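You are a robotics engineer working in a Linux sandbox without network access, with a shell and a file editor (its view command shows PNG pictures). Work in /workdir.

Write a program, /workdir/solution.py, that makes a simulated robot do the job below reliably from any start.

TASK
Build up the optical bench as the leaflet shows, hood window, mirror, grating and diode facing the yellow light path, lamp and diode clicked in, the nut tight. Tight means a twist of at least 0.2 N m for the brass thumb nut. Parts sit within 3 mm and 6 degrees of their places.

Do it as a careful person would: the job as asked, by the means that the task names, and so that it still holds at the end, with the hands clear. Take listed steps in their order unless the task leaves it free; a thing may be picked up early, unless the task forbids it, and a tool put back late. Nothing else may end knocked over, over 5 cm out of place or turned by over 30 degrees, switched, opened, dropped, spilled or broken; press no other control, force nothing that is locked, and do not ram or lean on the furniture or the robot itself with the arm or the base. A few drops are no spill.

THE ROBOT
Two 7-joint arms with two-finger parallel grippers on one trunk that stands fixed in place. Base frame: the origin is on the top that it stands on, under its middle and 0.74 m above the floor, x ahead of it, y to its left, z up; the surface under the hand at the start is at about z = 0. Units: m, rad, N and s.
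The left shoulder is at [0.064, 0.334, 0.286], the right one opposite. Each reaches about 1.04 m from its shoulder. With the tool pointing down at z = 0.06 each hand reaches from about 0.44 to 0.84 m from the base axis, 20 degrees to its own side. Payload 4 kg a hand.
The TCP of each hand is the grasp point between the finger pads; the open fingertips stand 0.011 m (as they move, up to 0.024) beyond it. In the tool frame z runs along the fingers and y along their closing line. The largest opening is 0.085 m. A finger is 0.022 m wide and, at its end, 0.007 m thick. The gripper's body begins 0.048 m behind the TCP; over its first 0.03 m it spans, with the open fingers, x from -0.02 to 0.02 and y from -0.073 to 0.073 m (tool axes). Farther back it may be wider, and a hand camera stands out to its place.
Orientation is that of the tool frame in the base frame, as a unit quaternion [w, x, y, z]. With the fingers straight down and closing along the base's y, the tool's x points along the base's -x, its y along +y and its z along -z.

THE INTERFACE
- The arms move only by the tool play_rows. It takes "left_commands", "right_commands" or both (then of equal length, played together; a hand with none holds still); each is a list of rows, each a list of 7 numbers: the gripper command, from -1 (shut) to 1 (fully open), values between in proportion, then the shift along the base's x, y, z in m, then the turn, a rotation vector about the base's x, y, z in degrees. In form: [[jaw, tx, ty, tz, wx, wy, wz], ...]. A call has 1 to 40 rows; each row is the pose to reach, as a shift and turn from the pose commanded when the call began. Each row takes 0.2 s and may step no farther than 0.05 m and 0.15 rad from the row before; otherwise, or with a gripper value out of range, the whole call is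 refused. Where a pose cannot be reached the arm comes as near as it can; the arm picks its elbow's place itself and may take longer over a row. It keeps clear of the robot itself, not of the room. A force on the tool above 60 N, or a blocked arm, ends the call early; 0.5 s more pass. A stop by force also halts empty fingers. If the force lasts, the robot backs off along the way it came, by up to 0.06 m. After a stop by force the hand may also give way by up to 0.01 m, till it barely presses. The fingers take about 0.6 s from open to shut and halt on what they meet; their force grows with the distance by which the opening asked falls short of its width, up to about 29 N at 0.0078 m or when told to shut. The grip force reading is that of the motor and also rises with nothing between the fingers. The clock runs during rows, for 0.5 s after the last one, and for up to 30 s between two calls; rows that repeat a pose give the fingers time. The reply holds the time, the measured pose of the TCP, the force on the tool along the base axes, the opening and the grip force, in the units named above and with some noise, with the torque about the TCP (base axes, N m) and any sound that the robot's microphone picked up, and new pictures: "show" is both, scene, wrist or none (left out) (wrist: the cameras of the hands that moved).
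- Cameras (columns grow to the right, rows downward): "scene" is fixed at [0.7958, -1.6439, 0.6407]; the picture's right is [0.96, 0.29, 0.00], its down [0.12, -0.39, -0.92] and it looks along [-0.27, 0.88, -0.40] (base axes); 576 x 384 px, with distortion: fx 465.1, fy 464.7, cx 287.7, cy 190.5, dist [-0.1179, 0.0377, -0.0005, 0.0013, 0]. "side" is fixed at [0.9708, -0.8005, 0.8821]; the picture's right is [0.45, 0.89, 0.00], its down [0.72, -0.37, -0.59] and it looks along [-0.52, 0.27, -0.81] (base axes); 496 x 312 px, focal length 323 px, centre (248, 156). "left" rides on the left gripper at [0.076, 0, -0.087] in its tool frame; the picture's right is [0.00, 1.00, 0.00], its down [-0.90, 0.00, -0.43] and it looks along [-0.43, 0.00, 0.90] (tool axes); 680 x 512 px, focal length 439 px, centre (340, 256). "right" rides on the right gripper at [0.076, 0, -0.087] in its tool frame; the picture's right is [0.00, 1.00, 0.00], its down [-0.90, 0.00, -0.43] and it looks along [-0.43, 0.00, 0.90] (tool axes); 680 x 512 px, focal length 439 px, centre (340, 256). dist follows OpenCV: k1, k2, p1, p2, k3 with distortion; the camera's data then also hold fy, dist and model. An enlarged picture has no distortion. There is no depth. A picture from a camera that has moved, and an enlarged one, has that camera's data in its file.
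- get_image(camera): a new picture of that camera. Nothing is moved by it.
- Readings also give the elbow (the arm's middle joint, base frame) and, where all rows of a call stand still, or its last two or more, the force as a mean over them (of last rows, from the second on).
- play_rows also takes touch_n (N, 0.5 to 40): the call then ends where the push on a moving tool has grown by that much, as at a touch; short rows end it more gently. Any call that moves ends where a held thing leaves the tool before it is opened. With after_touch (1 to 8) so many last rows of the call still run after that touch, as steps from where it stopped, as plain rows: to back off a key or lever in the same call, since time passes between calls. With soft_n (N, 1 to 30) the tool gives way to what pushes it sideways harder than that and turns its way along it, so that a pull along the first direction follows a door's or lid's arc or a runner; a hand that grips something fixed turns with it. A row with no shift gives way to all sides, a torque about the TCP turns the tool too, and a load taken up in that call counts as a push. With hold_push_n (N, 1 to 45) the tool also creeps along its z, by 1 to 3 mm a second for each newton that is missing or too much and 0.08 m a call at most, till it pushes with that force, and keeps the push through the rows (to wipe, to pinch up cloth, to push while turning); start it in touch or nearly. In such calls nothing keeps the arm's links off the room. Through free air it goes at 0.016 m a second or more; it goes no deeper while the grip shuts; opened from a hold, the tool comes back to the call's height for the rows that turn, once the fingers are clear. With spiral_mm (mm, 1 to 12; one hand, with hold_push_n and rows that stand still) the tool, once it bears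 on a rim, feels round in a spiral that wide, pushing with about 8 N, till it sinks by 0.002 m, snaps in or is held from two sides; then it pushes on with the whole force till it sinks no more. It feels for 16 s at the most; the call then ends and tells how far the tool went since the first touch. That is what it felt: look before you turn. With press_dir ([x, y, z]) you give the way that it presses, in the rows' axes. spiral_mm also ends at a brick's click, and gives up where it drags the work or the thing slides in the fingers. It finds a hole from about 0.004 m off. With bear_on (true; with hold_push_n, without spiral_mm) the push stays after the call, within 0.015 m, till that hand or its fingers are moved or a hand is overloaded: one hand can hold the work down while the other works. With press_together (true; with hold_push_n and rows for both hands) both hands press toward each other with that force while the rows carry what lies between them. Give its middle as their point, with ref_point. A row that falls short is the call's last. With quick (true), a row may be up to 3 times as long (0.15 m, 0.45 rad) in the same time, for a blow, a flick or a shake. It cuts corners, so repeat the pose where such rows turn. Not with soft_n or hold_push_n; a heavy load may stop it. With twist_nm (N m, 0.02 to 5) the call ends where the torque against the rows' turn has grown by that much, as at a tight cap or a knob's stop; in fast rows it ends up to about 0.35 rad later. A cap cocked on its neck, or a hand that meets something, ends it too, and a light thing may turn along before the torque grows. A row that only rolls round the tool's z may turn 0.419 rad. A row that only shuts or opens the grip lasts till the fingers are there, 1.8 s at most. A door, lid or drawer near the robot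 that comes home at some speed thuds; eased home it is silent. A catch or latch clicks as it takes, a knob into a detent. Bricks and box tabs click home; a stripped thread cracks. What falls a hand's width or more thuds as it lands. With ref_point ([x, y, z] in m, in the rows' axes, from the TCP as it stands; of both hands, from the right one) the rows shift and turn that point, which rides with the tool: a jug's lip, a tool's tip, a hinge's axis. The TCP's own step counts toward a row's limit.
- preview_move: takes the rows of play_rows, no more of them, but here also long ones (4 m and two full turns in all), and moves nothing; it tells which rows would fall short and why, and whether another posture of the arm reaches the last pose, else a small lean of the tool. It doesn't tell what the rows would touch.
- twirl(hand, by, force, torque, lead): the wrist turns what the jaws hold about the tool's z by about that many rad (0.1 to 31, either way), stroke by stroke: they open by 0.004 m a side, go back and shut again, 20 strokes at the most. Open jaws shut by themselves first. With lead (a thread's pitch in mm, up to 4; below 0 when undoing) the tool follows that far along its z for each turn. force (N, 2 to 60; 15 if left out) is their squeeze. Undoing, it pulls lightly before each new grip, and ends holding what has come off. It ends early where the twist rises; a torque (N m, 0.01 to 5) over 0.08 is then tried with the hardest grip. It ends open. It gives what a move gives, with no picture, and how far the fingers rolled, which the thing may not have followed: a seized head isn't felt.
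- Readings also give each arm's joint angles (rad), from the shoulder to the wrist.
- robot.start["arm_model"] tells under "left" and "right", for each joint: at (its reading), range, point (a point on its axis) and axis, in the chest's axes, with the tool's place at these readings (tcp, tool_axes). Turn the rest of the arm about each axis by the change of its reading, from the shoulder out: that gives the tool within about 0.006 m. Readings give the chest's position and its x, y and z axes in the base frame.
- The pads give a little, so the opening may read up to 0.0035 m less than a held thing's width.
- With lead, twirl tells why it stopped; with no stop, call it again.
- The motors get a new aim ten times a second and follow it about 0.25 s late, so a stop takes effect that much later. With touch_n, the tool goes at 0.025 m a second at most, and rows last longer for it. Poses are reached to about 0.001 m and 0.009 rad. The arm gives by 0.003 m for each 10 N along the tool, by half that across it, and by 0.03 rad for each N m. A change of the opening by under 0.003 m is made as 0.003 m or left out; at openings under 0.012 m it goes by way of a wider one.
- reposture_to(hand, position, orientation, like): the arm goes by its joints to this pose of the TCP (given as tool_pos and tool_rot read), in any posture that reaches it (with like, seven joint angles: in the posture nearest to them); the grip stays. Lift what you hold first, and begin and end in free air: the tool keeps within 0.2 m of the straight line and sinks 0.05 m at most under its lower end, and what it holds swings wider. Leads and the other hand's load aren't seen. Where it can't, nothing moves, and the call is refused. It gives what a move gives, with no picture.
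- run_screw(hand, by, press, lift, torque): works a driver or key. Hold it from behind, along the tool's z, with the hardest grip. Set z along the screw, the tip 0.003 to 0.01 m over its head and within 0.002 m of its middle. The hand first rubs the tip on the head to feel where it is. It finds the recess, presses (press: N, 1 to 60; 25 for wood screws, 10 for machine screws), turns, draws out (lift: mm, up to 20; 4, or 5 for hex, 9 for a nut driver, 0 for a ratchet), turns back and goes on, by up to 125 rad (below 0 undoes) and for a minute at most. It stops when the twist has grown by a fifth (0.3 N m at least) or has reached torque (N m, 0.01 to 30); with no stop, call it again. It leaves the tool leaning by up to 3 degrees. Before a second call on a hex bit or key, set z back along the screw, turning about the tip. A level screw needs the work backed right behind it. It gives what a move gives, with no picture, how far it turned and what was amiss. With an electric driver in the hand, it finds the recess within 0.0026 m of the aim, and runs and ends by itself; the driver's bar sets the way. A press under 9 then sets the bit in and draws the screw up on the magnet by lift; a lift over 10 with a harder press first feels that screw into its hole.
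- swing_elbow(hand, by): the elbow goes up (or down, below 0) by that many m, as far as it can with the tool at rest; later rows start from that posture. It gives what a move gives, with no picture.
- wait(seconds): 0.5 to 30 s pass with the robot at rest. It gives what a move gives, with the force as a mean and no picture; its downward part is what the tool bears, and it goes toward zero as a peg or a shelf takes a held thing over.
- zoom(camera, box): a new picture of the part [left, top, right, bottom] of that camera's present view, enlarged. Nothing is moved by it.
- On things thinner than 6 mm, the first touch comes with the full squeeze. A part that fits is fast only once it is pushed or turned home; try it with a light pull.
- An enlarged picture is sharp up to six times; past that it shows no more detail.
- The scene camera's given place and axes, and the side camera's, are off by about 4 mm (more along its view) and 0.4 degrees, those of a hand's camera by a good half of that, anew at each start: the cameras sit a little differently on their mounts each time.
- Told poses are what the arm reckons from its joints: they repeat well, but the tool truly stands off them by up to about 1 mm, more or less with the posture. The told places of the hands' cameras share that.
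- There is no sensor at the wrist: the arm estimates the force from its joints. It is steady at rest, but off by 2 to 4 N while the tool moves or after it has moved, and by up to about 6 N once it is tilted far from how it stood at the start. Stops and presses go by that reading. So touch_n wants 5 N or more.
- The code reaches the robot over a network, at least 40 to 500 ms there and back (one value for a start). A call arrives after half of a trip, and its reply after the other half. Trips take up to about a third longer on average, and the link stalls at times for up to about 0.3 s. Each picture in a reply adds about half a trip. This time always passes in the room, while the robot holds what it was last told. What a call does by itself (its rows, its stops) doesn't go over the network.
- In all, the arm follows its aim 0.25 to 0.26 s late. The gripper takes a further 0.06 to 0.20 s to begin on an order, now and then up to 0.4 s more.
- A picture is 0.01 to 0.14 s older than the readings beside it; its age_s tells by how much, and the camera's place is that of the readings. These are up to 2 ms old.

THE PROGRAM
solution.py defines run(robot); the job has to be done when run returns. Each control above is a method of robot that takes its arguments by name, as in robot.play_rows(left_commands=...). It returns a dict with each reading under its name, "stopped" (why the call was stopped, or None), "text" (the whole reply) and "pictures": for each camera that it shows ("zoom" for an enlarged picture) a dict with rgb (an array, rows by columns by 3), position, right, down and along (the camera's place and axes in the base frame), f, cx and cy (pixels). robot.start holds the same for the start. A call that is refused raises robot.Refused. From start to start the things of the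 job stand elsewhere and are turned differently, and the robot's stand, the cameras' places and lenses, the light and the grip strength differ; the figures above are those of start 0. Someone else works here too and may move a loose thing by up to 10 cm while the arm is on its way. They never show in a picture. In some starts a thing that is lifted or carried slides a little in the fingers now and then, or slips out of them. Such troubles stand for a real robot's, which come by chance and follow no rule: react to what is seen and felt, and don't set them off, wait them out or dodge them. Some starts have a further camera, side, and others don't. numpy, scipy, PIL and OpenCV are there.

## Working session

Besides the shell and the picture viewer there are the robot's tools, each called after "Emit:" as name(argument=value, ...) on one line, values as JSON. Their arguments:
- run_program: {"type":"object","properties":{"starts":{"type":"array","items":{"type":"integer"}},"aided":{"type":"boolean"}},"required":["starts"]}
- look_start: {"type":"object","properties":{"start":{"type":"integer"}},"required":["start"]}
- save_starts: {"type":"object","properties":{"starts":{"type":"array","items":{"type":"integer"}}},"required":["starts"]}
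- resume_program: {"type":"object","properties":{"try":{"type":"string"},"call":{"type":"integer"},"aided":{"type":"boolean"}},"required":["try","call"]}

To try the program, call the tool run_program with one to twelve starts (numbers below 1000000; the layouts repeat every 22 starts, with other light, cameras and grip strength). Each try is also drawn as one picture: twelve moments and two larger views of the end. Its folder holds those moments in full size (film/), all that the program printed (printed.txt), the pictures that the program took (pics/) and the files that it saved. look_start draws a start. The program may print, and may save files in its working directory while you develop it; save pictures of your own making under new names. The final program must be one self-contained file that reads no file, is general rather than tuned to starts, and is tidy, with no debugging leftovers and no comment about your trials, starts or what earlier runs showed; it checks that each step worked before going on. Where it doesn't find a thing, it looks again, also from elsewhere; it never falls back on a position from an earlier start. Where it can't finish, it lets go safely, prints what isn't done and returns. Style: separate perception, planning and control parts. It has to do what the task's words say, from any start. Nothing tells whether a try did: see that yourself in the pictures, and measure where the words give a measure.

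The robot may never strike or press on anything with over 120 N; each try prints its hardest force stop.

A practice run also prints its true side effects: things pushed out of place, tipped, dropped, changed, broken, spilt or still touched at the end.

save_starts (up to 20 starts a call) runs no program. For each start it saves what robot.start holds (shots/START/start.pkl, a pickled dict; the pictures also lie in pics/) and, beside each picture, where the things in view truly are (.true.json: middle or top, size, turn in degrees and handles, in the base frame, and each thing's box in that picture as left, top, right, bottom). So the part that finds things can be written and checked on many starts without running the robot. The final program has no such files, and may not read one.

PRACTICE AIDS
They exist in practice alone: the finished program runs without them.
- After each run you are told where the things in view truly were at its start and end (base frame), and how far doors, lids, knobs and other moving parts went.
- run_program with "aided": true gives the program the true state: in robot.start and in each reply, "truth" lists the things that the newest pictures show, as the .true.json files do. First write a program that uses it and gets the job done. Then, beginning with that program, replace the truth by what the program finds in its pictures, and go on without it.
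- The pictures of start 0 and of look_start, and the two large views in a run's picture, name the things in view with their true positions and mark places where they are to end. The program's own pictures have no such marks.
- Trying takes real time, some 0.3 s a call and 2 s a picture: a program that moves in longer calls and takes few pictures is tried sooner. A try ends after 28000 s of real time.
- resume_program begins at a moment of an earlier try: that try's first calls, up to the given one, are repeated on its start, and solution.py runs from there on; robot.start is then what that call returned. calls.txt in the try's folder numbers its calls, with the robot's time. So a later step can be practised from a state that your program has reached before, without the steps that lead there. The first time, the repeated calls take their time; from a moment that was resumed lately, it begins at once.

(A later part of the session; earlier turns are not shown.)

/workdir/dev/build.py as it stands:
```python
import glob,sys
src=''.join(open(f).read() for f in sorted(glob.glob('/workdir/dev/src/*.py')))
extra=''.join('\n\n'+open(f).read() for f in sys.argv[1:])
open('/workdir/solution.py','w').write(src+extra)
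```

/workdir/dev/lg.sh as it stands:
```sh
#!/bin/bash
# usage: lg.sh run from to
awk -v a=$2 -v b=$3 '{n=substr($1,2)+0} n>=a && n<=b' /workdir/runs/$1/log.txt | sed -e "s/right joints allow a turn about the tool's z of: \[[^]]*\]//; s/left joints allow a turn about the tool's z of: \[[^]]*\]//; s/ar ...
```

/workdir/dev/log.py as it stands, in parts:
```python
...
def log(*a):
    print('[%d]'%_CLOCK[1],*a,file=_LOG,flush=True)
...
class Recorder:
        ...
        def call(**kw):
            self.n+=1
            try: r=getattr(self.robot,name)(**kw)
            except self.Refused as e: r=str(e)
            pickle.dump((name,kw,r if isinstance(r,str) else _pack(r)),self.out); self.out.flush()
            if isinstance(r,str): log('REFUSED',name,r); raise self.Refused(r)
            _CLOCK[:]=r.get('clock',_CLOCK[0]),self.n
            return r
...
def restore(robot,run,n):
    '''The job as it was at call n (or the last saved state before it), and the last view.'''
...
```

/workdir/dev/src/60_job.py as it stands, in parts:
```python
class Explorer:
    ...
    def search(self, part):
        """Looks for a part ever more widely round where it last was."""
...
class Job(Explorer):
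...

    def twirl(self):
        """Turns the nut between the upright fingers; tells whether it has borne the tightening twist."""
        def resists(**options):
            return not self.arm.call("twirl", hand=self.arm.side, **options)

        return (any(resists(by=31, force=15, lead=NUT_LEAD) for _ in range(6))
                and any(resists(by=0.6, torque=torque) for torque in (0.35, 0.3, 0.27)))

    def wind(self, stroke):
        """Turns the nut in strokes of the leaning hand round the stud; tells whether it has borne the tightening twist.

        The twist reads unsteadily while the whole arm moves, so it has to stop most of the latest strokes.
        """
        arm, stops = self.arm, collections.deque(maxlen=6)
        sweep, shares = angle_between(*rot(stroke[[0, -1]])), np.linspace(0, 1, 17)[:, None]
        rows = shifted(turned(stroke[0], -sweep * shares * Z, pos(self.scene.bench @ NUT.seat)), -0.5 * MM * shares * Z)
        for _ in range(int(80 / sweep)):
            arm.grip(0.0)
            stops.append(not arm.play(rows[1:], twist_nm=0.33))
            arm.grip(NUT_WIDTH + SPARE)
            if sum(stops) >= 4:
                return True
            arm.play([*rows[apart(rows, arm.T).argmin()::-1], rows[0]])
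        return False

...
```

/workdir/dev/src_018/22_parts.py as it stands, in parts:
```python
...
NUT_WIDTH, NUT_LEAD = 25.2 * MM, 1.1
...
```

```bash
cd /workdir && cut -c1-900 runs/023_start48/log.txt
```

```text
[2] [{'name': 'brass thumb nut', 'centre': [0.476, -0.583, 0.057], 'size': [0.026, 0.026, 0.015], 'yaw': -165.0, 'tilt': 0, 'foot_top_z': [0.05, 0.065]}] 3.40 times; it has an f, cx and cy of its own
[3]   grip 34.2 -> 34.3 F [ 0.5  3.1 -0.9]
[6]   grip 0.0 -> 25.5 F [ 0.   2.3 -0.3]
[9] hard hand 75.6 -0.15 -0.15 {'yaw': 172.0} F [-0.9  1.  -0.5] w25.5
[12] hard hand 52.7 -0.12 -0.11 {'yaw': 150.0} F [-0.8  1.8  0.4] w25.5
[15] hard hand 29.7 0.09 0.08 {'yaw': 127.0} F [ 0.   3.  -0.5] w25.5
[18] hard hand 6.8 -0.01 -0.07 {'yaw': 105.0} F [ 0.4  2.7 -0.2] w25.5
[19]   TEXT right hand out of reach, approached as far as the arm can: row 1 (row 1: joint 6, 7 at its end (1 is at the shoulder); short by 0.002 m and 0.349 rad) | right joints allow a turn about the tool's z of: [0.0, -6.109]
[21] hard hand 3.7 -0.04 -0.03 {'yaw': 103.0} F [ 2.2 -3.4  0.2] w25.5
[22]   TEXT right hand out of reach, approached as far as the arm can: row 1 (row 1: joint 6, 7 at its end (1 is at the shoulder); short by 0.0 m and 0.401 rad) | right joints allow a turn about the tool's z of: [0.0, -6.109]
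[24] hard hand 3.7 -0.02 -0.02 {'yaw': 103.0} F [ 2.1 -3.3  0.2] w25.5
[25]   grip 34.2 -> 34.7 F [-0.9  2.9  0.2]
[28]   grip 0.0 -> 25.5 F [ 1.6 -0.4  0.3]
[31] hard hand 118.5 0.04 0.05 {'yaw': 80.0} F [3.1 1.  0.8] w25.5
[34] hard hand 95.2 -0.06 -0.04 {'yaw': 57.0} F [ 4.6 -0.2 -0.2] w25.5
[37] hard hand 72.4 -0.03 -0.02 {'yaw': 31.0} F [ 4.8 -2.8  0.5] w25.2
[40] hard hand 49.4 -0.06 -0.08 {'yaw': 7.0} F [ 1.9 -1.2 -0.9] w25.2
[43] hard hand 26.2 0.0 -0.02 {'yaw': -17.0} F [ 0.4 -1.7 -0.4] w25.2
[46] hard hand 3.8 0.02 0.03 {'yaw': -39.0} F [ 3.2 -1.5  1.1] w25.2
[47]   grip 34.2 -> 34.3 F [1.  4.2 0. ]
[50]   grip 0.0 -> 25.9 F [ 3.4 -0.1  0. ]
[53] hard hand 129.4 0.08 0.06 {'yaw': -51.0} F [ 1.9 -0.7  0. ] w25.9
[56] hard hand 118.4 -0.02 -0.04 {'yaw': -62.0} F [ 5.  -1.  -0.4] w25.9
[59] hard hand 106.7 -0.06 -0.08 {'yaw': -73.0} F [ 4.4 -1.1  1.6] w25.9
[62] hard hand 95.5 0.01 0.03 {'yaw': -85.0} F [ 3.8 -1.4  0.1] w25.9
[65] hard hand 84.2 0.02 0.0 {'yaw': -96.0} F [ 3.1 -2.3  0.9] w25.9
[68] hard hand 72.1 -0.08 -0.08 {'yaw': -108.0} F [ 3.6 -1.4  0.7] w25.9
[71] hard hand 60.7 -0.06 -0.07 {'yaw': -119.0} F [ 4.1 -3.4  0.3] w25.9
[74] hard hand 49.3 0.04 0.02 {'yaw': -130.0} F [ 3.3 -1.7 -1.7] w25.9
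[77] hard hand 37.9 0.06 0.02 {'yaw': -138.0} F [ 1.2 -0.8 -0.3] w25.9
[80] hard hand 26.4 0.06 -0.02 {'yaw': -140.0} F [-1.7  0.8 -1.1] w25.2
[83] hard hand 15.1 0.13 -0.1 {'yaw': -149.0} F [-0.2  4.5  0.9] w25.2
[86] hard hand 3.6 0.3 0.17 {'yaw': -157.0} F [-0.5  2.9 -1. ] w25.5
[87]   grip 34.2 -> 34.7 F [-0.9  3.1 -1.2]
[90]   grip 0.0 -> 25.9 F [ 2.2  1.  -0.3]
[93] hard hand 129.8 0.14 0.05 {'yaw': -157.0} F [ 4.6 -0.8 -1.7] w25.2
[96] hard hand 118.1 0.09 0.0 {'yaw': -158.0} F [ 2.7 -0.6  0.3] w25.5
[99] hard hand 106.8 0.0 -0.1 {'yaw': -158.0} F [ 5.  -1.2  0.3] w25.9
[102] hard hand 95.5 0.18 0.11 {'yaw': -159.0} F [ 1.9 -2.7  0.2] w25.2
[105] hard hand 83.7 0.28 0.16 {'yaw': -159.0} F [ 1.7 -3.2 -0.4] w25.9
[108] hard hand 72.2 -0.05 -0.14 {'yaw': -159.0} F [-0.4 -1.7 -0.2] w25.5
[111] hard hand 60.9 0.24 0.08 {'yaw': -159.0} F [0.4 0.5 2.3] w25.5
[114] hard hand 49.3 0.25 0.24 {'yaw': -160.0} F [-0.8 -1.  -0.1] w25.9
[117] hard hand 37.5 -0.02 0.0 {'yaw': -160.0} F [-1.8 -0.3 -1.3] w25.2
[120] hard hand 26.7 0.22 0.11 {'yaw': -160.0} F [-1.8  1.4 -1.1] w25.5
[123] hard hand 15.0 0.02 -0.01 {'yaw': -160.0} F [-0.3  2.6 -0.7] w25.9
[126] hard hand 3.6 0.22 0.09 {'yaw': -160.0} F [-0.7  3.   0.2] w25.2
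[127]   grip 34.2 -> 34.3 F [-0.7  2.7 -0.2]
[129]   TEXT fingers rolled: 0.593 | strokes: 1
[130] torque 0.35 {'yaw': -160.0}
[131]   TEXT fingers rolled: 0.593 | strokes: 1
[132] torque 0.3 {'yaw': -161.0}
[133]   TEXT fingers rolled: 0.593 | strokes: 3
[134] torque 0.27 {'yaw': -161.0}
[135]   TEXT fingers rolled: 0.593 | strokes: 1
[136] torque 0.24 {'yaw': -162.0}
[137]   grip 0.0 -> 25.9 F [-1.3  3.8  0.6]
[140] loosen hand 56.9 -0.1 -0.08 {'yaw': -162.0} F [-1.6  1.9 -0.1] w25.5
[143] loosen hand 62.9 -0.05 0.08 {'yaw': -162.0} F [-0.3  3.1  0.5] w25.2
[146] loosen hand 68.6 -0.15 -0.11 {'yaw': -160.0} F [-3.   2.9 -1.5] w25.2
[149] loosen hand 74.0 -0.26 -0.1 {'yaw': -155.0} F [-3.5  2.6 -1.9] w25.5
[152] loosen hand 79.9 -0.29 -0.14 {'yaw': -150.0} F [-5.3  4.2 -2.3] w25.5
[155] loosen hand 85.8 -0.2 -0.11 {'yaw': -144.0} F [-3.8  1.9 -3.4] w25.5
[158] loosen hand 91.6 -0.1 -0.07 {'yaw': -138.0} F [-3.3  4.4 -2.3] w25.5
[161] loosen hand 97.3 -0.1 -0.08 {'yaw': -132.0} F [-4.4  1.7 -1.3] w25.5
[164] loosen hand 102.7 -0.07 -0.05 {'yaw': -126.0} F [-7.   3.1 -3.2] w25.2
[167] loosen hand 108.6 -0.05 -0.06 {'yaw': -120.0} F [-3.   2.8 -3.7] w25.2
```

```bash
cd /workdir && cat > /tmp/exp_tw.py <<'EOF'
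def main(robot):
    job,_=restore(robot,'021_start48',492)
    arm=job.arm
    arm.call('wait',seconds=1)
    def nut(full=False):
        r=robot.zoom(camera=arm.side,box=[240,250,440,400])
        e=[t for t in r.get('truth') or [] if 'nut' in str(t.get('name'))]
        return e and e[0]['yaw']
    log('start',nut())
    arm.call('twirl',hand=arm.side,by=31,force=15,lead=1.1); log('first',nut())
    for o in [dict(by=6,force=60,torque=.35)]*3+[dict(by=6,force=60,torque=.3)]*3+[dict(by=6,force=60)]*3+[dict(by=6,force=15,torque=.3)]*3:
        arm.call('twirl',hand=arm.side,**o); log(o,nut(),'t%.0f'%_CLOCK[0])
EOF
python3 dev/build.py dev/log.py /tmp/exp_tw.py
```

```text
(no output)
```

Emit:
resume_program(try="021_start48", call=492, aided=true)

```text
start 48: the program ran to its end; ended at 1852 s after 28 calls; force stops 0; side effects: none; picture: runs/024_start48/film.png
truly, at the start (base frame, m): optical bench middle [0.437, -0.55, 0.031], turned 43.0 degrees; red lens holder middle [0.323, -0.413, 0.028], turned 61.0 degrees; brass slit plate middle [0.338, -0.385, 0.028], turned 55.0 degrees; blue mirror holder middle [0.74, -0.738, 0.02], turned 99.0 degrees; green grating holder middle [0.523, -0.684, 0.028], turned 133.0 degrees; flow cell middle [0.626, -0.7, 0.025], turned -36.0 degrees; lamp hood middle [0.342, -0.223, 0.033], turned 59.0 degrees; diode board middle [0.667, -0.737, 0.014], turned -93.0 degrees; deuterium lamp middle [0.205, -0.364, 0.021], turned -18.0 degrees; brass thumb nut middle [0.631, -0.565, 0.008], turned -149.0 degrees; lamp caddy middle [0.283, -0.385, 0.009], turned -35.0 degrees; optics leaflet middle [0.655, -0.326, 0.133], turned -46.0 degrees; scrap tray middle [0.399, -0.139, 0.011], turned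 -43.0 degrees; pump leaflet middle [0.422, 0.21, 0.133], turned -45.0 degrees; steel head block middle [0.16, 0.134, 0.023], turned -45.0 degrees; mirror caddy middle [0.599, -0.723, 0.009], turned -36.0 degrees
truly, at the end (base frame, m): optical bench middle [0.438, -0.551, 0.031], turned 43.0 degrees; red lens holder middle [0.395, -0.546, 0.035], turned 43.0 degrees; brass slit plate middle [0.429, -0.515, 0.035], turned 42.0 degrees; blue mirror holder middle [0.473, -0.476, 0.035], turned -92.0 degrees; green grating holder middle [0.514, -0.52, 0.035], turned 178.0 degrees; flow cell middle [0.465, -0.571, 0.032], turned 43.0 degrees; lamp hood middle [0.359, -0.581, 0.048], turned 42.0 degrees; diode board middle [0.411, -0.616, 0.037], turned 42.0 degrees; brass thumb nut middle [0.476, -0.583, 0.056], turned -172.0 degrees; mirror caddy middle [0.598, -0.722, 0.009], turned -35.0 degrees; lamp caddy middle [0.283, -0.385, 0.009], turned -35.0 degrees; optics leaflet middle [0.655, -0.326, 0.133], turned -46.0 degrees; manifold lid middle [0.847, -0.581, 0.028], turned -135.0 degrees
sim 1852s real 991s cpu 2s 107MB
```

```bash
cd /workdir && cut -c1-200 runs/024_start48/log.txt
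```

```text
[2] start -165.0
[3]   TEXT fingers rolled: 8.936 | strokes: 9 | stopped: it turns too hard, or the strokes slip, at about 0.37 N m
[4] first -159.0
[5]   TEXT fingers rolled: 6.004 | strokes: 3
[6] {'by': 6, 'force': 60, 'torque': 0.35} -161.0 t1464
[7]   TEXT fingers rolled: 6.004 | strokes: 5
[8] {'by': 6, 'force': 60, 'torque': 0.35} -163.0 t1512
[9]   TEXT fingers rolled: 6.004 | strokes: 7
[10] {'by': 6, 'force': 60, 'torque': 0.35} -165.0 t1580
[11]   TEXT fingers rolled: 6.004 | strokes: 5
[12] {'by': 6, 'force': 60, 'torque': 0.3} -166.0 t1615
[13]   TEXT fingers rolled: 0.506 | strokes: 2 | stopped: the twist at the wrist rose to the torque asked for
[14] {'by': 6, 'force': 60, 'torque': 0.3} -167.0 t1631
[15]   TEXT fingers rolled: 0.873 | strokes: 3 | stopped: the twist at the wrist rose to the torque asked for
[16] {'by': 6, 'force': 60, 'torque': 0.3} -167.0 t1658
[17]   TEXT fingers rolled: 0.646 | strokes: 3 | stopped: it turns too hard, or the strokes slip, at about 0.40 N m
[18] {'by': 6, 'force': 60} -167.0 t1682
[19]   TEXT fingers rolled: 0.017 | strokes: 2 | stopped: it turns too hard, or the strokes slip, at about 0.32 N m
[20] {'by': 6, 'force': 60} -167.0 t1696
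[21]   TEXT fingers rolled: 2.653 | strokes: 4 | stopped: it turns too hard, or the strokes slip, at about 0.40 N m
[22] {'by': 6, 'force': 60} -168.0 t1723
[23]   TEXT fingers rolled: 3.019 | strokes: 4 | stopped: the twist at the wrist rose to the torque asked for
[24] {'by': 6, 'force': 15, 'torque': 0.3} -168.0 t1750
[25]   TEXT fingers rolled: 6.004 | strokes: 9
[26] {'by': 6, 'force': 15, 'torque': 0.3} -170.0 t1812
[27]   TEXT fingers rolled: 6.004 | strokes: 3
[28] {'by': 6, 'force': 15, 'torque': 0.3} -172.0 t1852
```

```bash
cd /workdir && python3 - <<'EOF'
p='dev/src/60_job.py'; s=open(p).read()
old=s[s.index('    def twirl(self):'):s.index('    def wind(self, stroke):')]
new='''    def twirl(self):
        """Runs the nut down between the upright fingers and works it tight; tells whether it has borne the tightening twist."""
        turn = functools.partial(self.arm.call, "twirl", hand=self.arm.side)
        if all(turn(by=31, force=15, lead=NUT_LEAD) for _ in range(6)):
            return False
        turn(by=4, force=60, torque=0.35)
        turn(by=8, force=60)
        twist = re.search(r"about (\\d+\\.\\d+) N m", self.arm.stopped or "")
        return bool(twist) and float(twist[1]) > 0.25

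'''
open(p,'w').write(s.replace(old,new))
EOF
python3 dev/build.py dev/log.py; dev/lg.sh 021_start48 150 215 190;  dev/lg.sh 021_start48 270 300 190
```

```text
[151]   move touch=8 off [-0.2 -0.1 -0.3] F [-1.8  2.1  0.7] w21.3 
[152]   grip 0.0 -> 11.9 F [-1.9  3.6  0.5]
[154]  held mirror m0.89 [0.1 0.3 0.7] rot [-0. -0.  0.]
[154] place mirror ('rest [0. 0. 1.] at [ 658.5 -611.6    0. ]', 'tilt 30') 0.2s
[155]   go q [-0.67  0.87  0.01  1.42 -0.73  0.72  1.6 ] room 0.57 off 0.7 t393
[156]  held mirror m0.90 [-0.   0.3 -0. ] rot [ 0. -0. -0.]
[158]   move touch=6 off [ 1.1 -0.4  0.6] F [-2.9  4.1 -0.2] w11.9 
[159]   grip 21.0 -> 20.6 F [-2.9  4.2  0.4]
[160] == advance mirror t402
[160] grasp mirror w34 sp9 cost 1.1 tilt 0/0 0.1s
[161]   grip 43.0 -> 42.7 F [-0.8  1.6 -1.3]
[162]   go q [-0.43  1.03  0.04  0.82 -0.04  1.29 -0.72] room 0.52 off 0.6 t413
[163]  follow mirror True m1.32 [-1.3  0.3 -0.1] 0.3deg low 0.0 
[163] grasp mirror w34 sp9 cost 0.5 tilt 0/0 0.2s
[166]   move touch=8 off [-0.4  0.1  0.2] F [0.  2.7 2.1] w42.7 
[167]   grip 0.0 -> 33.9 F [-0.3  2.7  2.3]
[169]  held mirror m1.43 [0.1 0.2 0.7] rot [ 0.  0. -0.]
[169] place mirror ('seat', 'tilt 0') 0.0s
[171]   TEXT heard: thud | stopped (right hand): the held thing left the tool; the commanded pose is now the measured one
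[171] PRINT Trying again: stopped (right hand): the held thing left the tool; the commanded pose is now the measured one.
[171] == free_hand t434
[171] == advance mirror t434
[171] == search mirror t434
[172]   grip 85.2 -> 85.1 F [1.  1.5 1.2]
[178] find mirror ([ 553.2, -672.7,   31.9]), [ 0.09, -0.22,  0.97])) 0.8s
[178] == advance mirror t446
[178] grasp mirror w12 sp9 cost 3.8 tilt 18/30 0.1s
[179]   grip 21.0 -> 21.7 F [-0.3  2.8  0.1]
[180]   go q [-0.47  1.12 -0.02  0.56  0.23  1.69  1.03] room 0.26 off 0.7 t462
[181]  follow mirror True m1.23 [ 0.4  0.2 -0.1] 0.4deg low 7.9 
[181] grasp mirror w12 sp9 cost 3.1 tilt 18/30 0.2s
[184]   move touch=8 off [ 0.6 -0.1  0.2] F [2.2 2.7 2. ] w21.7 
[185]   grip 0.0 -> 11.9 F [2.1 2.4 1.7]
[186]   TEXT  | stopped in row 7 (right hand): the held thing left the tool; the commanded pose is now the measured one
[186]   move  off [-0.4  0.1  0.4] F [ 0.7  2.2 -1. ] w0.0 the held thing left the tool; 
[186] PRINT Trying again: the mirror has left the hand.
[186] == free_hand t475
[186] == advance mirror t475
[186] == search mirror t475
[187]   grip 85.2 -> 85.1 F [ 0.6  2.2 -0.9]
[193] find mirror ([ 552.9, -671.2,   31.4]), [ 0.1 , -0.23,  0.97])) 0.8s
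[193] == advance mirror t487
[193] grasp mirror w12 sp9 cost 5.8 tilt 18/30 0.2s
[194]   grip 21.0 -> 21.3 F [ 0.3  4.3 -0.6]
[195]   go q [-0.47  1.11  0.01  0.57  0.2   1.68  1.06] room 0.27 off 0.7 t496
[196]  follow mirror True m1.21 [-0.2 -0.1  0.1] 0.5deg low 7.4 
[196] grasp mirror w12 sp9 cost 5.1 tilt 17/30 0.3s
[199]   move touch=8 off [-0.2  0.7 -0.1] F [0.8 3.  1. ] w21.3 
[200]   grip 0.0 -> 11.9 F [1.9 0.9 1.8]
[201]   TEXT  | stopped in row 7 (right hand): the held thing left the tool; the commanded pose is now the measured one
[201]   move  off [ 0.   0.2 -0.7] F [1.6 1.8 0.8] w0.0 the held thing left the tool; 
[201] PRINT Trying again: the mirror has left the hand.
[201] == free_hand t508
[201] == advance mirror t508
[201] == search mirror t508
[202]   grip 85.2 -> 85.1 F [1.2 1.3 0.8]
[208] find mirror ([ 534.1, -638.4,    7.5]), [-1.,  0.,  0.])) 0.9s
[208] == advance mirror t522
[208] grasp mirror w34 sp6 cost 11.3 tilt 22/68 0.5s
[208] == inspect mirror t522
[214]  review mirror True m1.31 [ 0.2 -0.2  0. ] 0.5deg low 0.0 
[214] grasp mirror w34 sp6 cost 11.1 tilt 23/68 0.6s
[215]   grip 39.5 -> 39.5 F [0.2 2.3 1.2]
[270]   grip 0.0 -> 33.9 F [-2.3  3.   2. ]
[272]  held mirror m1.52 [ 0.9  0.6 -0.3] rot [0. 0. 0.]
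[272] place mirror ('seat', 'tilt 30') 0.0s
[276]   go q [ 0.05  0.66 -0.01  1.94  0.81  0.77  0.81] room 0.56 off 0.9 t716
[277]  held mirror m1.47 [ 0.3 -0.2  0.6] rot [-0. -0. -0.]
[277]  bench True s0.76 [0.1 0.1 0.1] -0.01deg z-0.1
[279]  held mirror m1.50 [-0.3  0.1 -0.4] rot [-0.  0.  0.]
[279]  bench True s0.73 [0.2 0.3 0.1] 0.04deg z-0.0
[281]   move touch=8 off [-0.   0.2  1.8] F [0.4 3.3 3.1] w33.9 
[282]   grip 43.0 -> 42.7 F [0.4 2.7 0.6]
[284]  bench True s0.81 [-0.   0.  -0.1] 0.00deg z-0.1
[284]  follow mirror True m1.30 [-0.4  0.  -0. ] 2.4deg low 15.3 misfit [-0.3 -0.4  0.7] 2.2
[284] == advance grating t728
[284] grasp grating w34 sp9 cost 1.3 tilt 0/0 0.1s
[286]   go q [-0.64  0.82  0.04  1.24 -0.03  1.08 -0.16] room 0.91 off 1.5 t739
[287]  follow grating False m-0.31 [0. 0. 0.] 0.0deg low 8.0 
[287] PRINT Trying again: the grating is not where it was.
[287] == free_hand t739
[287] == advance grating t739
[287] == search grating t739
[288]   grip 85.2 -> 84.7 F [0.4 1.4 0.5]
[294] find grating ([ 488.8, -663.9,    9.5]), [-1.,  0.,  0.])) 1.1s
[294] == advance grating t752
[294] grasp grating w34 sp9 cost 7.1 tilt 22/68 0.1s
[295]   grip 43.0 -> 43.0 F [-1.1  2.1  1.3]
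[296]   go q [-0.61  1.19  0.03  0.58  0.04  1.76  0.17] room 0.23 off 0.8 t763
[297]  follow grating True m1.50 [-0.2 -0.2 -0. ] 0.1deg low 0.0 
[297] grasp grating w34 sp9 cost 6.4 tilt 23/68 0.2s
[300]   move touch=8 off [-0.3 -0.1 -0.6] F [-0.9  3.2  3.5] w43.0 
```

```bash
cd /workdir && for s in 42 54 49 50; do echo "=== $s"; grep -B9 -A3 "Trying" runs/021_start$s/log.txt | cut -c1-170; done
```

```text
=== 42
[81]   grip 54.3 -> 54.2 F [ 2.2 -1.3 -2. ]
[82]   go q [-0.02  0.22 -0.    2.27 -0.    0.65 -1.51] room 0.23 off 0.7 t207
[83]  follow hood True m1.02 [-0.2 -0.5 -0. ] 0.1deg low 8.0 
[83] grasp hood w45 sp9 cost 0.8 tilt 0/0 0.2s
[85]   move touch=10 off [-0.1 -0.1  0.3] F [ 0.5 -1.8 -0.8] w54.2 
[86]   move touch=8 off [0.3 0.8 0. ] F [-0.2 -2.  -0.7] w54.2 
[87]   grip 0.0 -> 45.9 F [ 0.  -1.8 -1.4]
[88]   TEXT right joints allow a turn about the tool's z of: [3.142, -6.283] | stopped in row 7 (right hand): the held thing left the tool; the commanded pose is now the 
[88]   move  off [0.  0.3 0.2] F [ 0.3 -1.7 -0.5] w34.1 the held thing left the tool; 
[88] PRINT Trying again: the hood has left the hand.
[88] == free_hand t218
[88] == advance hood t218
[88] == search hood t218
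--
[351]   go q [-0.53  1.11 -0.04  0.68 -0.1   1.34  1.48] room 0.38 off 0.9 t815
[352]  follow nut True m1.38 [-0.6 -0.1  0.1] 2.9deg low -1.2 
[352] grasp nut w25 sp9 cost 1.8 tilt 13/22 0.1s
[354]   move touch=10 off [ 0.1  0.2 -1. ] F [-0.7 -0.4 -1.7] w34.4 
[355]   move touch=8 off [-0.4 -0.2  0.1] F [ 0.2 -1.2 -3.1] w34.4 
[356]   grip 0.0 -> 26.0 F [ 0.2 -1.3 -3.1]
[358]  held nut m1.40 [ 0.1  0.4 -0.8] rot [ 0. -0. -0.]
[358] place nut ('seat', 'tilt 23') 0.0s
[359]   TEXT stopped (right hand): the held thing left the tool; the commanded pose is now the measured one
[359] PRINT Trying again: stopped (right hand): the held thing left the tool; the commanded pose is now the measured one.
[359] == free_hand t828
[359] == advance nut t828
[359] == search nut t828
=== 54
[30]  follow lamp True m0.79 [-0.5  0.1 -0. ] 1.0deg low -0.3 
[30] grasp lamp w26 sp9 cost 5.4 tilt 46/60 0.2s
[32]   move touch=10 off [0.6 0.4 0.2] F [ 0.2  0.6 -0.4] w34.3 
[33]   move touch=8 off [-0.6 -0.2 -0. ] F [1.8 0.1 0.6] w34.3 
[34]   grip 0.0 -> 25.7 F [1.9 1.  0.3]
[36]  held lamp m0.74 [-0.8  0.4 -0.8] rot [ 0.  0. -0.]
[36] place lamp ('seat', 'tilt 60') 0.1s
[37] REFUSED reposture_to it found no way there; nothing moved
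[39]   TEXT right joints allow a turn about the tool's z of: [4.014, -4.538] | stopped in row 29 (right hand): the held thing left the tool; the commanded pose is now the
[39] PRINT Trying again: stopped in row 29 (right hand): the held thing left the tool; the commanded pose is now the measured one.
[39] == free_hand t133
[39] == advance lamp t133
[39] == search lamp t133
--
[80]   grip 54.3 -> 54.5 F [ 0.6  1.8 -0.9]
[81]   go q [ 0.06  0.18  0.03  2.33 -0.01  0.64  0.61] room 0.17 off 0.6 t231
[82]  follow hood True m0.99 [ 0.3  0.1 -0. ] 0.8deg low 8.0 
[82] grasp hood w45 sp9 cost 1.0 tilt 0/0 0.3s
[84]   move touch=10 off [ 0.5 -0.5 -0.2] F [-0.4 -0.1  1. ] w54.5 
[85]   move touch=8 off [ 0.4  0.2 -0.3] F [-0.3  0.3  1.3] w54.5 
[86]   grip 0.0 -> 45.9 F [-0.5  0.5  0.7]
[87]   TEXT right joints allow a turn about the tool's z of: [5.411, -4.189] | stopped in row 6 (right hand): the held thing left the tool; the commanded pose is now the 
[87]   move  off [-0.8  0.3 -1. ] F [-0.2  1.  -0.1] w1.3 the held thing left the tool; 
[87] PRINT Trying again: the hood has left the hand.
[87] == free_hand t244
[87] == advance hood t244
[87] == search hood t244
=== 49
[158]   go q [-0.76  1.18 -0.04  1.23 -0.67  1.58  2.61] room 0.35 off 1.4 t408
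[159]  follow lens True m1.70 [ 2.7  1.9 -0.5] 0.2deg low 0.0 
[159] grasp lens w30 sp9 cost 2.7 tilt 60/30 0.2s
[161]   move touch=10 off [-0.5 -0.2  0.6] F [-1.2 -1.3 -0.9] w38.9 
[162]   move touch=8 off [ 0.6 -0.4 -0.3] F [-0.5 -0.3 -0.2] w38.9 
[163]   grip 0.0 -> 30.0 F [-0.7 -0.4  0.5]
[165]  held lens m1.56 [ 0.8  0.6 -0.3] rot [ 0.  0. -0.]
[165] place lens ('seat', 'tilt 30') 0.0s
[166]   TEXT stopped (right hand): the held thing left the tool; the commanded pose is now the measured one
[166] PRINT Trying again: stopped (right hand): the held thing left the tool; the commanded pose is now the measured one.
[166] == free_hand t425
[166] == advance lens t425
[166] == search lens t425
--
[280]   go q [-0.81  1.14 -0.04  0.88 -0.68  1.29  2.03] room 0.58 off 1.3 t700
[281]  follow diode True m1.73 [ 1.3 -0.3  0. ] 0.6deg low -0.5 
[281] grasp diode w14 sp9 cost 8.2 tilt 39/52 0.3s
[283]   move touch=10 off [-0.4  0.4  0. ] F [ 0.3 -0.8 -0.7] w22.4 
[284]   move touch=8 off [ 0.2 -0.1  0.1] F [ 1.2 -1.7 -0.5] w22.4 
[285]   grip 0.0 -> 14.0 F [ 0.7 -1.  -0.5]
[287]  held diode m1.09 [ 0.7  1.  -0.7] rot [ 0.  0. -0.]
[287] place diode ('rest [0. 0. 1.] at [ 502.2 -726.7    0. ]', 'tilt 52') 1.1s
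[289]   TEXT stopped (right hand): the held thing left the tool; the commanded pose is now the measured one
[289] PRINT Trying again: stopped (right hand): the held thing left the tool; the commanded pose is now the measured one.
[289] == free_hand t728
[289] == advance diode t728
[289] == search diode t728
=== 50
[210]   go q [-0.6   0.87 -0.37  1.59  1.49  0.4   2.19] room 0.25 off 0.6 t484
[211]  follow diode True m0.73 [-0.1  0.  -0.1] 0.9deg low -0.9 
[211] grasp diode w14 sp9 cost 13.9 tilt 39/133 0.6s
[213]   move touch=10 off [-0.6  0.4 -0.4] F [-0.5  0.6  1.1] w22.8 
[214]   move touch=8 off [0.3 0.4 0. ] F [-1.4  0.5  2.3] w22.8 
[215]   grip 0.0 -> 13.6 F [-0.1 -1.1  2.9]
[217]  held diode m1.01 [ 0.1  0.5 -0. ] rot [0.3 0.7 1.5]
[217] place diode ('rest [ 0.99  0.   -0.11] at [ 475.7 -725.1    6.1]', 'tilt 48') 2.5s
[219]   TEXT heard: thud | stopped (right hand): the held thing left the tool; the commanded pose is now the measured one
[219] PRINT Trying again: stopped (right hand): the held thing left the tool; the commanded pose is now the measured one.
[219] == free_hand t505
[219] == advance diode t505
[219] == search diode t505
```

```bash
cd /workdir && cat dev/src/10_shape.py dev/src/20_things.py
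```

```text
# ======================================================================================
# Shapes
# ======================================================================================

LABELS = ("table", "floor", "tan", "dark", "grey", "red", "blue", "green", "brass", "copper", "other")
GROUND = ("table", "tan")
# How well each kind of surface goes with each label of a pixel.
SURFACES = {
    "tan":     (-1.0, -0.3, 1.0, -0.2, -0.3, -0.5, -0.5, -0.5, -0.5, -0.2, -0.2),
    "dark":    (-1.0, -0.2, -1.0, 1.0, 0.3, -0.5, -0.5, -0.5, -0.4, -0.3, 0.0),
    "metal":   (-0.6, -0.3, -0.6, 0.3, 0.8, -0.8, -0.8, -0.8, -0.8, -0.2, 0.0),
    "mirroring": (0.2, 0.1, 0.2, 0.2, 0.4, 0.0, 0.0, 0.0, 0.0, 0.0, 0.1),
    "hole":    (0.0, 0.3, 0.0, 1.0, 0.1, -0.3, -0.3, -0.3, -0.3, 0.0, 0.0),
    "red":     (-1.0, -0.5, -1.0, -0.2, -0.4, 1.0, -0.5, -0.5, -0.4, 0.0, -0.1),
    "blue":    (-1.0, -0.5, -1.0, -0.2, -0.4, -0.5, 1.0, -0.5, -0.5, -0.5, -0.1),
    "green":   (-1.0, -0.5, -1.0, -0.2, -0.4, -0.5, -0.5, 1.0, -0.5, -0.5, -0.1),
    "brass":   (-1.0, -0.3, -0.8, -0.2, -0.4, -0.4, -0.5, -0.5, 1.0, 0.2, 0.0),
    "copper":  (-1.0, 0.8, 0.0, 0.0, -0.2, 0.5, -0.5, -0.5, 0.5, 2.0, 0.0),
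    "glass":   (-0.1, 0.0, -0.1, 0.3, 0.4, -0.3, -0.3, -0.3, -0.3, 0.0, 0.2),
    "rainbow": (-0.5, 0.3, -0.3, 0.3, 0.3, 1.2, 1.2, 0.1, 1.2, 0.8, 0.8)}
COLOURS, AGREEMENT = tuple(SURFACES), np.array(list(SURFACES.values()), np.float32)


def frame(x=0, y=0, z=0, axis=Z, yaw=0):
    """A frame for the shape tables: origin in mm, the way that its z points, yaw in degrees."""
    axis = np.asarray(axis, float)
    tip = cross(Z, axis)
    R = spin(unit(tip) * np.arccos(axis[2])) if tip.any() else np.diag([1, axis[2], axis[2]])
    return pose(about(2, np.radians(yaw)) @ R, np.array([x, y, z]) * MM)


class Solid:
    """A box or a cylinder along z, given by its middle frame and its half sizes."""

    def __init__(self, T, half, is_round, opaque=True):
        self.T, self.half, self.is_round, self.opaque = T, np.asarray(half, float), is_round, opaque
        rim = heading(np.arange(24) * np.pi / 12)
        self.corners = carry(T, self.half * (np.vstack([rim - Z, rim + Z]) if is_round else grid(*[(-1, 1)] * 3)))

    def distance(self, points):
        """Signed distance of points from the surface."""
        local = np.abs((points - pos(self.T)) @ rot(self.T))
        if self.is_round:
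            gap = np.stack([np.hypot(local[..., 0], local[..., 1]), local[..., 2]], -1) - self.half[1:]
        else:
            gap = local - self.half
        return np.linalg.norm(np.maximum(gap, 0), axis=-1) + np.minimum(gap.max(-1), 0)

    def blocks(self, points, ways, lengths, shrink):
        """Whether rays of these lengths from the points pass through the solid, made smaller by shrink."""
        o, d = (points - pos(self.T)) @ rot(self.T), ways @ rot(self.T)
        half = np.maximum(self.half - shrink, 0.3 * self.half)
        near, far = 0.0, lengths
        for k in (2,) if self.is_round else (0, 1, 2):
            rate = 1 / np.where(np.abs(d[..., k]) < 1e-9, 1e-9, d[..., k])
            middle, reach = -o[..., k] * rate, half[k] * np.abs(rate)
            near, far = np.maximum(near, middle - reach), np.minimum(far, middle + reach)
        if self.is_round:
            a = d[..., 0] ** 2 + d[..., 1] ** 2 + 1e-12
            middle = -(o[..., 0] * d[..., 0] + o[..., 1] * d[..., 1]) / a
            square = middle ** 2 - (o[..., 0] ** 2 + o[..., 1] ** 2 - half[0] ** 2) / a
            reach = np.where(square > 0, np.sqrt(np.abs(square)), -1)
            near, far = np.maximum(near, middle - reach), np.minimum(far, middle + reach)
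        return near < far


class Field:
    """Distances from a body, tabled on a grid."""

    def __init__(self, values, origin, cell):
        self.values, self.origin, self.cell = values.astype(np.float32), origin, cell

    def at(self, points):
        place = (points - self.origin) / self.cell
        within = np.clip(place, 0, np.array(self.values.shape) - 1)
        near = ndimage.map_coordinates(self.values, within.reshape(-1, 3).T, order=1).reshape(points.shape[:-1])
        beyond = np.sqrt(dot(place - within, place - within)) * self.cell
        return np.where(beyond > 0, np.hypot(near, beyond), near)


class Shape:
    """A rigid thing, as solids, coloured surface samples and samples of the edges that pictures show.

    An edge sample has a middle, a tangent, the normals of its two faces and the radius by which it
    is rounded.  The outline of a cylinder is an edge with no faces.
    """

    def __init__(self, edge_step=4.0, skin_step=2.5):
        self.edge_step, self.skin_step = edge_step, skin_step
        self.solids, self._edges, self._skin, self._paint = [], [], [], []
        self.middle, self.reach = np.zeros(3), np.inf

    def _add_edges(self, T, middle, tangent, first, second, radius, length, weight):
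        n = len(middle)
        ways = [np.broadcast_to(v, (n, 3)) @ rot(T).T for v in (tangent, first, second)]
        self._edges.append(np.column_stack(
            [carry(T, middle * MM), *ways, np.tile([radius * MM, length * MM, weight], (n, 1))]))

    def _add_skin(self, T, points, normals, area, colour):
        n = len(points)
        self._skin.append(np.column_stack(
            [carry(T, points * MM), np.broadcast_to(normals, (n, 3)) @ rot(T).T,
             np.broadcast_to(area, n) * MM * MM, np.full(n, COLOURS.index(colour))]))

    @staticmethod
    def _spread(length, step, least=1):
        n = max(least, int(length / step + 0.61))
        return (np.arange(n) + 0.5) / n

    def line(self, a, b, first=Z, second=Z, radius=0.0, at=frame(), weight=1.0):
        a, b = np.asarray(a, float), np.asarray(b, float)
        length = np.linalg.norm(b - a)
        share = self._spread(length, self.edge_step)
        self._add_edges(at, a + share[:, None] * (b - a), unit(b - a), first, second, radius,
                        length / len(share), weight)

    def circle(self, r, h=0.0, first=(0, 1), second=(0, 1), at=frame(), weight=1.0):
        """A round edge; the normals of its faces are given as (outward, upward)."""
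        out = heading(2 * np.pi * self._spread(2 * np.pi * r, self.edge_step, 10))
        self._add_edges(at, r * out + h * Z, cross(Z, out), first[0] * out + first[1] * Z,
                        second[0] * out + second[1] * Z, 0.0, 2 * np.pi * r / len(out), weight)

    def box(self, x, y, z, colour, radius=0.0, at=frame(), weight=1.0):
        """A box; the radius of its edges may be given for each of their three directions."""
        low, high = np.array([x, y, z], float).T
        half, axes = (high - low) / 2, np.eye(3)
        T = at @ frame(*(low + high) / 2)
        self.solids.append(Solid(T, half * MM, False))
        for k, radius in enumerate(np.broadcast_to(radius, 3)):
            i, j = (k + 1) % 3, (k + 2) % 3
            for si, sj in itertools.product((-1, 1), repeat=2):
                corner = si * (half[i] - radius) * axes[i] + sj * (half[j] - radius) * axes[j]
                reach = (half[k] - radius) * axes[k]
                if weight:
                    self.line(corner - reach, corner + reach, si * axes[i], sj * axes[j], radius, T, weight)
            uv = grid(*[2 * self._spread(2 * half[m], self.skin_step) - 1 for m in (i, j)])
            face = uv[:, :1] * half[i] * axes[i] + uv[:, 1:] * half[j] * axes[j]
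            for side in (-1, 1):
                self._add_skin(T, face + side * half[k] * axes[k], side * axes[k],
                               4 * half[i] * half[j] / len(uv), colour)

    def lathe(self, profile, colour, at=frame(), weight=1.0, opaque=True):
        """A turned body; the profile (radius, height) runs out along its bottom, up, and in along its top."""
        profile = np.array(profile, float)
        runs = np.diff(profile, axis=0)
        normals = unit(runs[:, ::-1] * [1, -1])
        for k, (r, h) in enumerate(profile):
            if r > 0 and weight:
                self.circle(r, h, normals[max(k - 1, 0)], normals[min(k, len(runs) - 1)], at, weight)
        for (r, h), run, normal in zip(profile, runs, normals):
            length = np.linalg.norm(run)
            shares = self._spread(length, self.skin_step)
            for share in shares:
                ring = r + share * run[0]
                out = heading(2 * np.pi * self._spread(2 * np.pi * ring, self.skin_step, 4))
                self._add_skin(at, ring * out + (h + share * run[1]) * Z, normal[0] * out + normal[1] * Z,
                               2 * np.pi * ring * length / len(shares) / len(out), colour)
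            if run[1] > 0:
                width = r + min(run[0], 0) if abs(run[0]) < 2 else r + run[0] / 2
                self.solids.append(Solid(at @ frame(z=h + run[1] / 2), np.array([width, width, run[1] / 2]) * MM,
                                         True, opaque))
            if run[1] > 0 and run[0] == 0 and weight:
                self.line(h * Z, (h + run[1]) * Z, 0 * Z, 0 * Z, r, at, weight)
                self.line((h + run[1]) * Z, h * Z, 0 * Z, 0 * Z, r, at, weight)

    def disc(self, r, colour, at, weight=1.0):
        """A round spot on a face."""
        self.circle(r, at=at, weight=weight)
        self._paint.append((Solid(at, np.array([r, r, 0.7]) * MM, True), colour))

    def patch(self, u, v, colour, at, weight=1.0):
        """A rectangular spot on a face, u by v in size."""
        corners = np.array([[-u, -v, 0], [u, -v, 0], [u, v, 0], [-u, v, 0]]) / 2
        for k in range(4 if weight else 0):
            self.line(corners[k - 1], corners[k], at=at, weight=weight)
        self._paint.append((Solid(at, np.array([u / 2, v / 2, 0.7]) * MM, False), colour))

    def done(self):
        """Drops the samples that lie inside and gathers the rest in arrays."""
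        edges, skin = np.vstack(self._edges or [np.zeros((0, 15))]), np.vstack(self._skin)
        skin = skin[self.distance(skin[:, :3] + 0.3 * MM * skin[:, 3:6]) > 0]
        for spot, colour in self._paint:
            skin[spot.distance(skin[:, :3]) < 0, 7] = COLOURS.index(colour)
        self.points, self.normals, self.areas, self.colours = skin[:, :3], skin[:, 3:6], skin[:, 6], skin[:, 7].astype(int)
        self.edge, self.tangent, self.first, self.second = (edges[:, k:k + 3] for k in (0, 3, 6, 9))
        self.radius, self.length, self.weight = edges[:, 12:].T
        self.outward = unit(self.first + self.second)
        self.is_outline = ~self.outward.any(1)
        corners = np.vstack([solid.corners for solid in self.solids])
        self.corners = corners[ConvexHull(corners).vertices]
        self.middle = (self.corners.min(0) + self.corners.max(0)) / 2
        self.reach = np.linalg.norm(self.corners - self.middle, axis=1).max()
        self.order = np.random.default_rng(0).permutation(len(skin))
        return self

    def distance(self, points):
        return functools.reduce(np.minimum, (s.distance(points) for s in self.solids))

    def hides(self, points, ways, lengths=np.inf):
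        hidden = np.zeros(points.shape[:-1], bool)
        for solid in self.solids:
            if solid.opaque:
                hidden |= solid.blocks(points, ways, lengths, 0.45 * MM)
        return hidden

    def field(self):
        low, high = self.corners.min(0) - 16 * MM, self.corners.max(0) + 18 * MM
        axes = [np.arange(a, b, 2 * MM) for a, b in zip(low, high)]
        values = self.distance(grid(*axes).astype(np.float32))
        return Field(values.reshape([len(a) for a in axes]), low, 2 * MM)


# ======================================================================================
# The things: bench, caddies, parts and hand
# ======================================================================================

PLATE, RIM = 15, 23
LIGHT_PATH = ((-82, 32), (78, 32), (78, -30), (-66, -30))
POCKETS = {"lens": (-28, 32, 0, 14, 30), "slit": (18, 32, 0, 6, 32), "mirror": (78, 32, -135, 12, 34),
           "grating": (78, -30, 135, 16, 34), "diode": (-66, -30, 0, 10, 30), "cell": (6, -38, 0, 30, 44)}
SOCKET, STUD = (-82, 32), (6, -50)


def add_pocket(shape, place, floor, rim, colour, mouth=1.9, wall=4.1):
    """Four walls round a foot; the place gives its x, y, yaw and two sizes."""
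    x, y, yaw, u, v = place
    for at, u, v in ((frame(x, y, yaw=yaw + turn), *size) for turn, size in
                     ((0, (u, v)), (90, (v, u)), (180, (u, v)), (270, (v, u)))):
        shape.box((u / 2 + mouth - 1, u / 2 + wall), (-v / 2 - wall, v / 2 + wall), (floor, rim), colour, at=at, weight=0)
        for out in (mouth, wall):
            shape.line((u / 2 + out, -v / 2 - out, rim), (u / 2 + out, v / 2 + out, rim), at=at)


def add_posts(shape):
    """The lamp's socket and the stud."""
    shape.lathe([(15, PLATE), (15, 23.5), (13.6, 25), (5.2, 25)], "metal", frame(*SOCKET))
    shape.lathe([(2.85, PLATE), (2.85, 61.2), (2.1, 62), (0, 62)], "metal", frame(*STUD))
    return shape


def bench_shape():
    shape = add_posts(Shape(4, 6))
    shape.box((-115, 115), (-68, 68), (3, PLATE), "dark", 3, weight=0.4)
    for place in POCKETS.values():
        add_pocket(shape, place, PLATE, RIM, "dark")
    for side in (-0.95, 0.95):
        for a, b in ((-66, -42), (-14, 8), (28, 45)):
            shape.line((a, 32 + side, PLATE + 0.1), (b, 32 + side, PLATE + 0.1))
        for a, b in ((-54, -36), (-24, -16), (-8, 20), (28, 62)):
            shape.line((a, -30 + side, PLATE + 0.1), (b, -30 + side, PLATE + 0.1))
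    return shape.done()


def caddy_shape(pockets, bosses):
    shape = Shape(3, 6)
    shape.box((-85, 85), (-65, 65), (0, 8), "tan", 1.5, weight=0.5)
    for place in pockets:
        add_pocket(shape, place, 8, 14, "tan", 1.6, 4)
    for x, y, r, top, hole in bosses:
        shape.lathe([(r, 8), (r, top), (hole, top)], "tan", frame(x, y))
    return shape.done()


def lens_shape():
    shape = Shape(2)
    shape.box((-7, 7), (-15, 15), (0, 40), "red", 1.1)
    for side in (-1, 1):
        shape.disc(11.2, "dark", frame(side * 7.5, 0, 24, side * X))
        shape.disc(8.5, "glass", frame(side * 7.6, 0, 24, side * X))
    return shape.done()


def slit_shape():
    shape = Shape(2)
    shape.box((-3, 3), (-16, 16), (0, 40), "brass", 1.0)
    for side in (-1, 1):
        shape.patch(20, 14, "dark", frame(side * 3.2, 0, 24, side * X))
    return shape.done()


def mirror_shape():
    shape = Shape(2)
    shape.box((-6, 6), (-17, 17), (0, 40), "blue", 1.2)
    shape.lathe([(12.8, 0), (12.8, 2.9), (0, 2.9)], "metal", frame(6, 0, 24, X))
    shape.disc(12.8, "glass", frame(8.9, 0, 24, X), weight=0)
    return shape.done()


def grating_shape():
    shape = Shape(2)
    shape.box((-8, 8), (-17, 17), (0, 40), "green", 1.1)
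    shape.box((8, 10.9), (-13, 13), (11, 37), "rainbow")
    return shape.done()


def add_eye(shape):
    shape.lathe([(7, 1), (7, 8.9), (0, 8.9)], "brass", frame(0, 0, 24, X))
    shape.disc(4.5, "dark", frame(8.9, 0, 24, X))
    return shape


def diode_shape():
    shape = add_eye(Shape(2, 2))
    shape.box((-5, 5), (-15, 15), (0, 10), "dark", 1.0)
    shape.box((-1.1, 1), (-15, 15), (10, 44), "green")
    return shape.done()


def cell_shape():
    shape = Shape(2)
    shape.box((-15, 15), (-22, 22), (0, 34), "metal", (0.7, 0.7, 2.5))
    shape.disc(3.6, "dark", frame(0, -12, 34))
    shape.disc(3.6, "dark", frame(0, -12, 0, -Z))
    for side in (-1, 1):
        shape.disc(7, "copper", frame(side * 15.6, 8, 24, side * X))
        shape.disc(1.8, "dark", frame(side * 15.6, 8, 24, side * X))
        shape.lathe([(3.9, 0), (3.9, 9), (0, 9)], "copper", frame(side * 7, 22, 24, Y))
    return shape.done()


def hood_shape():
    shape = Shape(3, 3)
    shape.lathe([(17.3, 0), (20, 0), (20, 38)], "metal", weight=0)
    shape.lathe([(20, 38), (20, 66), (0, 66)], "metal", weight=0)
    shape.circle(17.3, 0, (0, -1), (0, -1))
    shape.circle(20, 0, (0, -1), (1, 0))
    for a, b in ((0, 38), (38, 0)):
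        shape.line(a * Z, b * Z, 0 * Z, 0 * Z, 20)
    for z in range(38, 63, 6):
        shape.lathe([(20, z), (22.7, z), (22.7, z + 2.7), (20, z + 2.7)], "metal", weight=0)
        shape.circle(22.7, z, (0, -1), (1, 0), weight=0.6 if z == 38 else 0.25)
        shape.circle(22.7, z + 2.7, (1, 0), (0, 1), weight=1.0 if z == 62 else 0.25)
    shape.circle(19.8, 66, weight=0.2)
    shape.disc(15.6, "hole", frame(z=66), weight=1.5)
    shape.lathe([(0, 0), (17.3, 0)], "hole", weight=0)
    shape.lathe([(8, 18.5), (8, 28.3), (7.3, 29), (0, 29)], "dark", frame(0, 0, 24, X), weight=2)
    shape.disc(5, "glass", frame(29, 0, 24, X))
    return shape.done()


def lamp_shape():
    shape = Shape(2)
    shape.lathe([(0, 0), (3.9, 0), (5, 1.1), (5, 9.4), (13, 9.4), (13, 22), (12, 23), (11, 23)], "metal")
    shape.lathe([(4.9, 23), (4.9, 44.7), (0, 44.7)], "metal")
    shape.lathe([(11, 23), (11, 50.5), (8, 56), (0, 56)], "glass", weight=0.5, opaque=False)
    return shape.done()


def nut_shape():
    shape = Shape(1.5, 1.8)
    shape.lathe([(4.2, 0), (7.6, 0), (7.6, 5.3), (12.6, 5.3), (12.6, 14.2), (11.9, 15), (3.7, 15)], "brass")
    shape.circle(3.7, 15, weight=1.5)
    return shape.done()


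class Hand:
    """The gripper with its camera and the wrist at one opening, in the tool frame."""

    PAD_HALF, PAD_LENGTH = 11 * MM, 37.5 * MM
    WIDEST = 85.2 * MM

    def __init__(self, opening):
        face, swing = opening / 2 / MM, np.arcsin((opening / 2 / MM - 5.5) / 57.5)
        tip = 57.5 * np.cos(swing) - 33
        knuckle = np.array([face + 7.2, tip - 45])
        heel = knuckle + (18.4, -7)
        crank = np.array([30.6, -84]) + 31.8 * heading(0.57 - swing)[:2]
        pad = [(x, face + 3.5, z, 3.5) for x in (-7.5, 0, 7.5) for z in tip - np.linspace(3.5, 34, 6)]
        pad += [(x, face + y, tip - 0.8, 0.8) for x in (-10.2, 10.2) for y in (0.8, 6.2)]
        links = [(x, face + 8, z, 5) for x in (-3.5, 3.5) for z in tip - np.array([12, 20, 28, 36])]
        links += [(x, *p, 8.5) for x in (-6, 6) for p in (knuckle + (3, 0), *np.linspace(heel, crank, 5))]
        links += [(x, *p, 8) for x in (-12.5, 12.5) for p in np.linspace(knuckle, (12.7, -77.6), 5)[:3]]
        finger = np.array(pad + links)
        body = [(0, y, z, 20) for y in (-22, 0, 22) for z in (-67, -85)] + [(0, 0, -115, 41), (0, 0, -142, 41)]
        body += [(-42, 0, z, 22) for z in (-92, -108)] + [(82, 0, -97, 22), (55, 0, -115, 12)]
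        body += [(62, y, -152, 22) for y in (-30, 0, 30)] + [(0, 0, z, 40) for z in (-180, -220, -260)]
        balls = np.vstack([finger, finger * (1, -1, 1, 1), body]) * MM
        self.tip, self.centres, self.radii = tip * MM, balls[:, :3], balls[:, 3]
        self.is_finger = np.arange(len(balls)) < 2 * len(finger)
        self.shape = Shape(skin_step=1000)
        for side in (frame(), frame(yaw=180)):
            self.shape.box((-11.8, 11.8), (face - 0.3, face + 8), (tip - 38, tip + 0.8), "dark", at=side, weight=0)
            self.shape.box((-9, 9), (face + 7, face + 14), (tip - 45, tip - 3), "dark", at=side, weight=0)
            for a, b, half in ((knuckle, heel, 15), (heel, crank, 15), (knuckle, np.array([12.7, -77.6]), 21)):
                at = side @ frame(0, *a, unit([0, *(b - a)]))
                self.shape.box((-half, half), (-8, 8), (-8, np.linalg.norm(b - a) + 8), "dark", at=at, weight=0)
        self.shape.box((-20, 20), (-42, 42), (-100, -46), "dark", weight=0)


@functools.lru_cache(None)
def hand_at(millimetres):
    return Hand(millimetres * MM)


def hand_for(opening):
    return hand_at(round(opening / MM * 2) / 2)


BENCH, POSTS = bench_shape(), add_posts(Shape()).done()
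CADDIES = (caddy_shape([(45, 32, 90, 6, 32), (45, -32, 90, 14, 30)], [(-35, 30, 13.4, 12, 0), (-35, -34, 13.6, 18, 5.6)]),
           caddy_shape([(-52, 32, 90, 12, 34), (-52, -32, 90, 16, 34), (8, 30, 0, 30, 44), (58, -30, 0, 10, 30)],
                       [(4, -36, 2, 17, 0)]))
```

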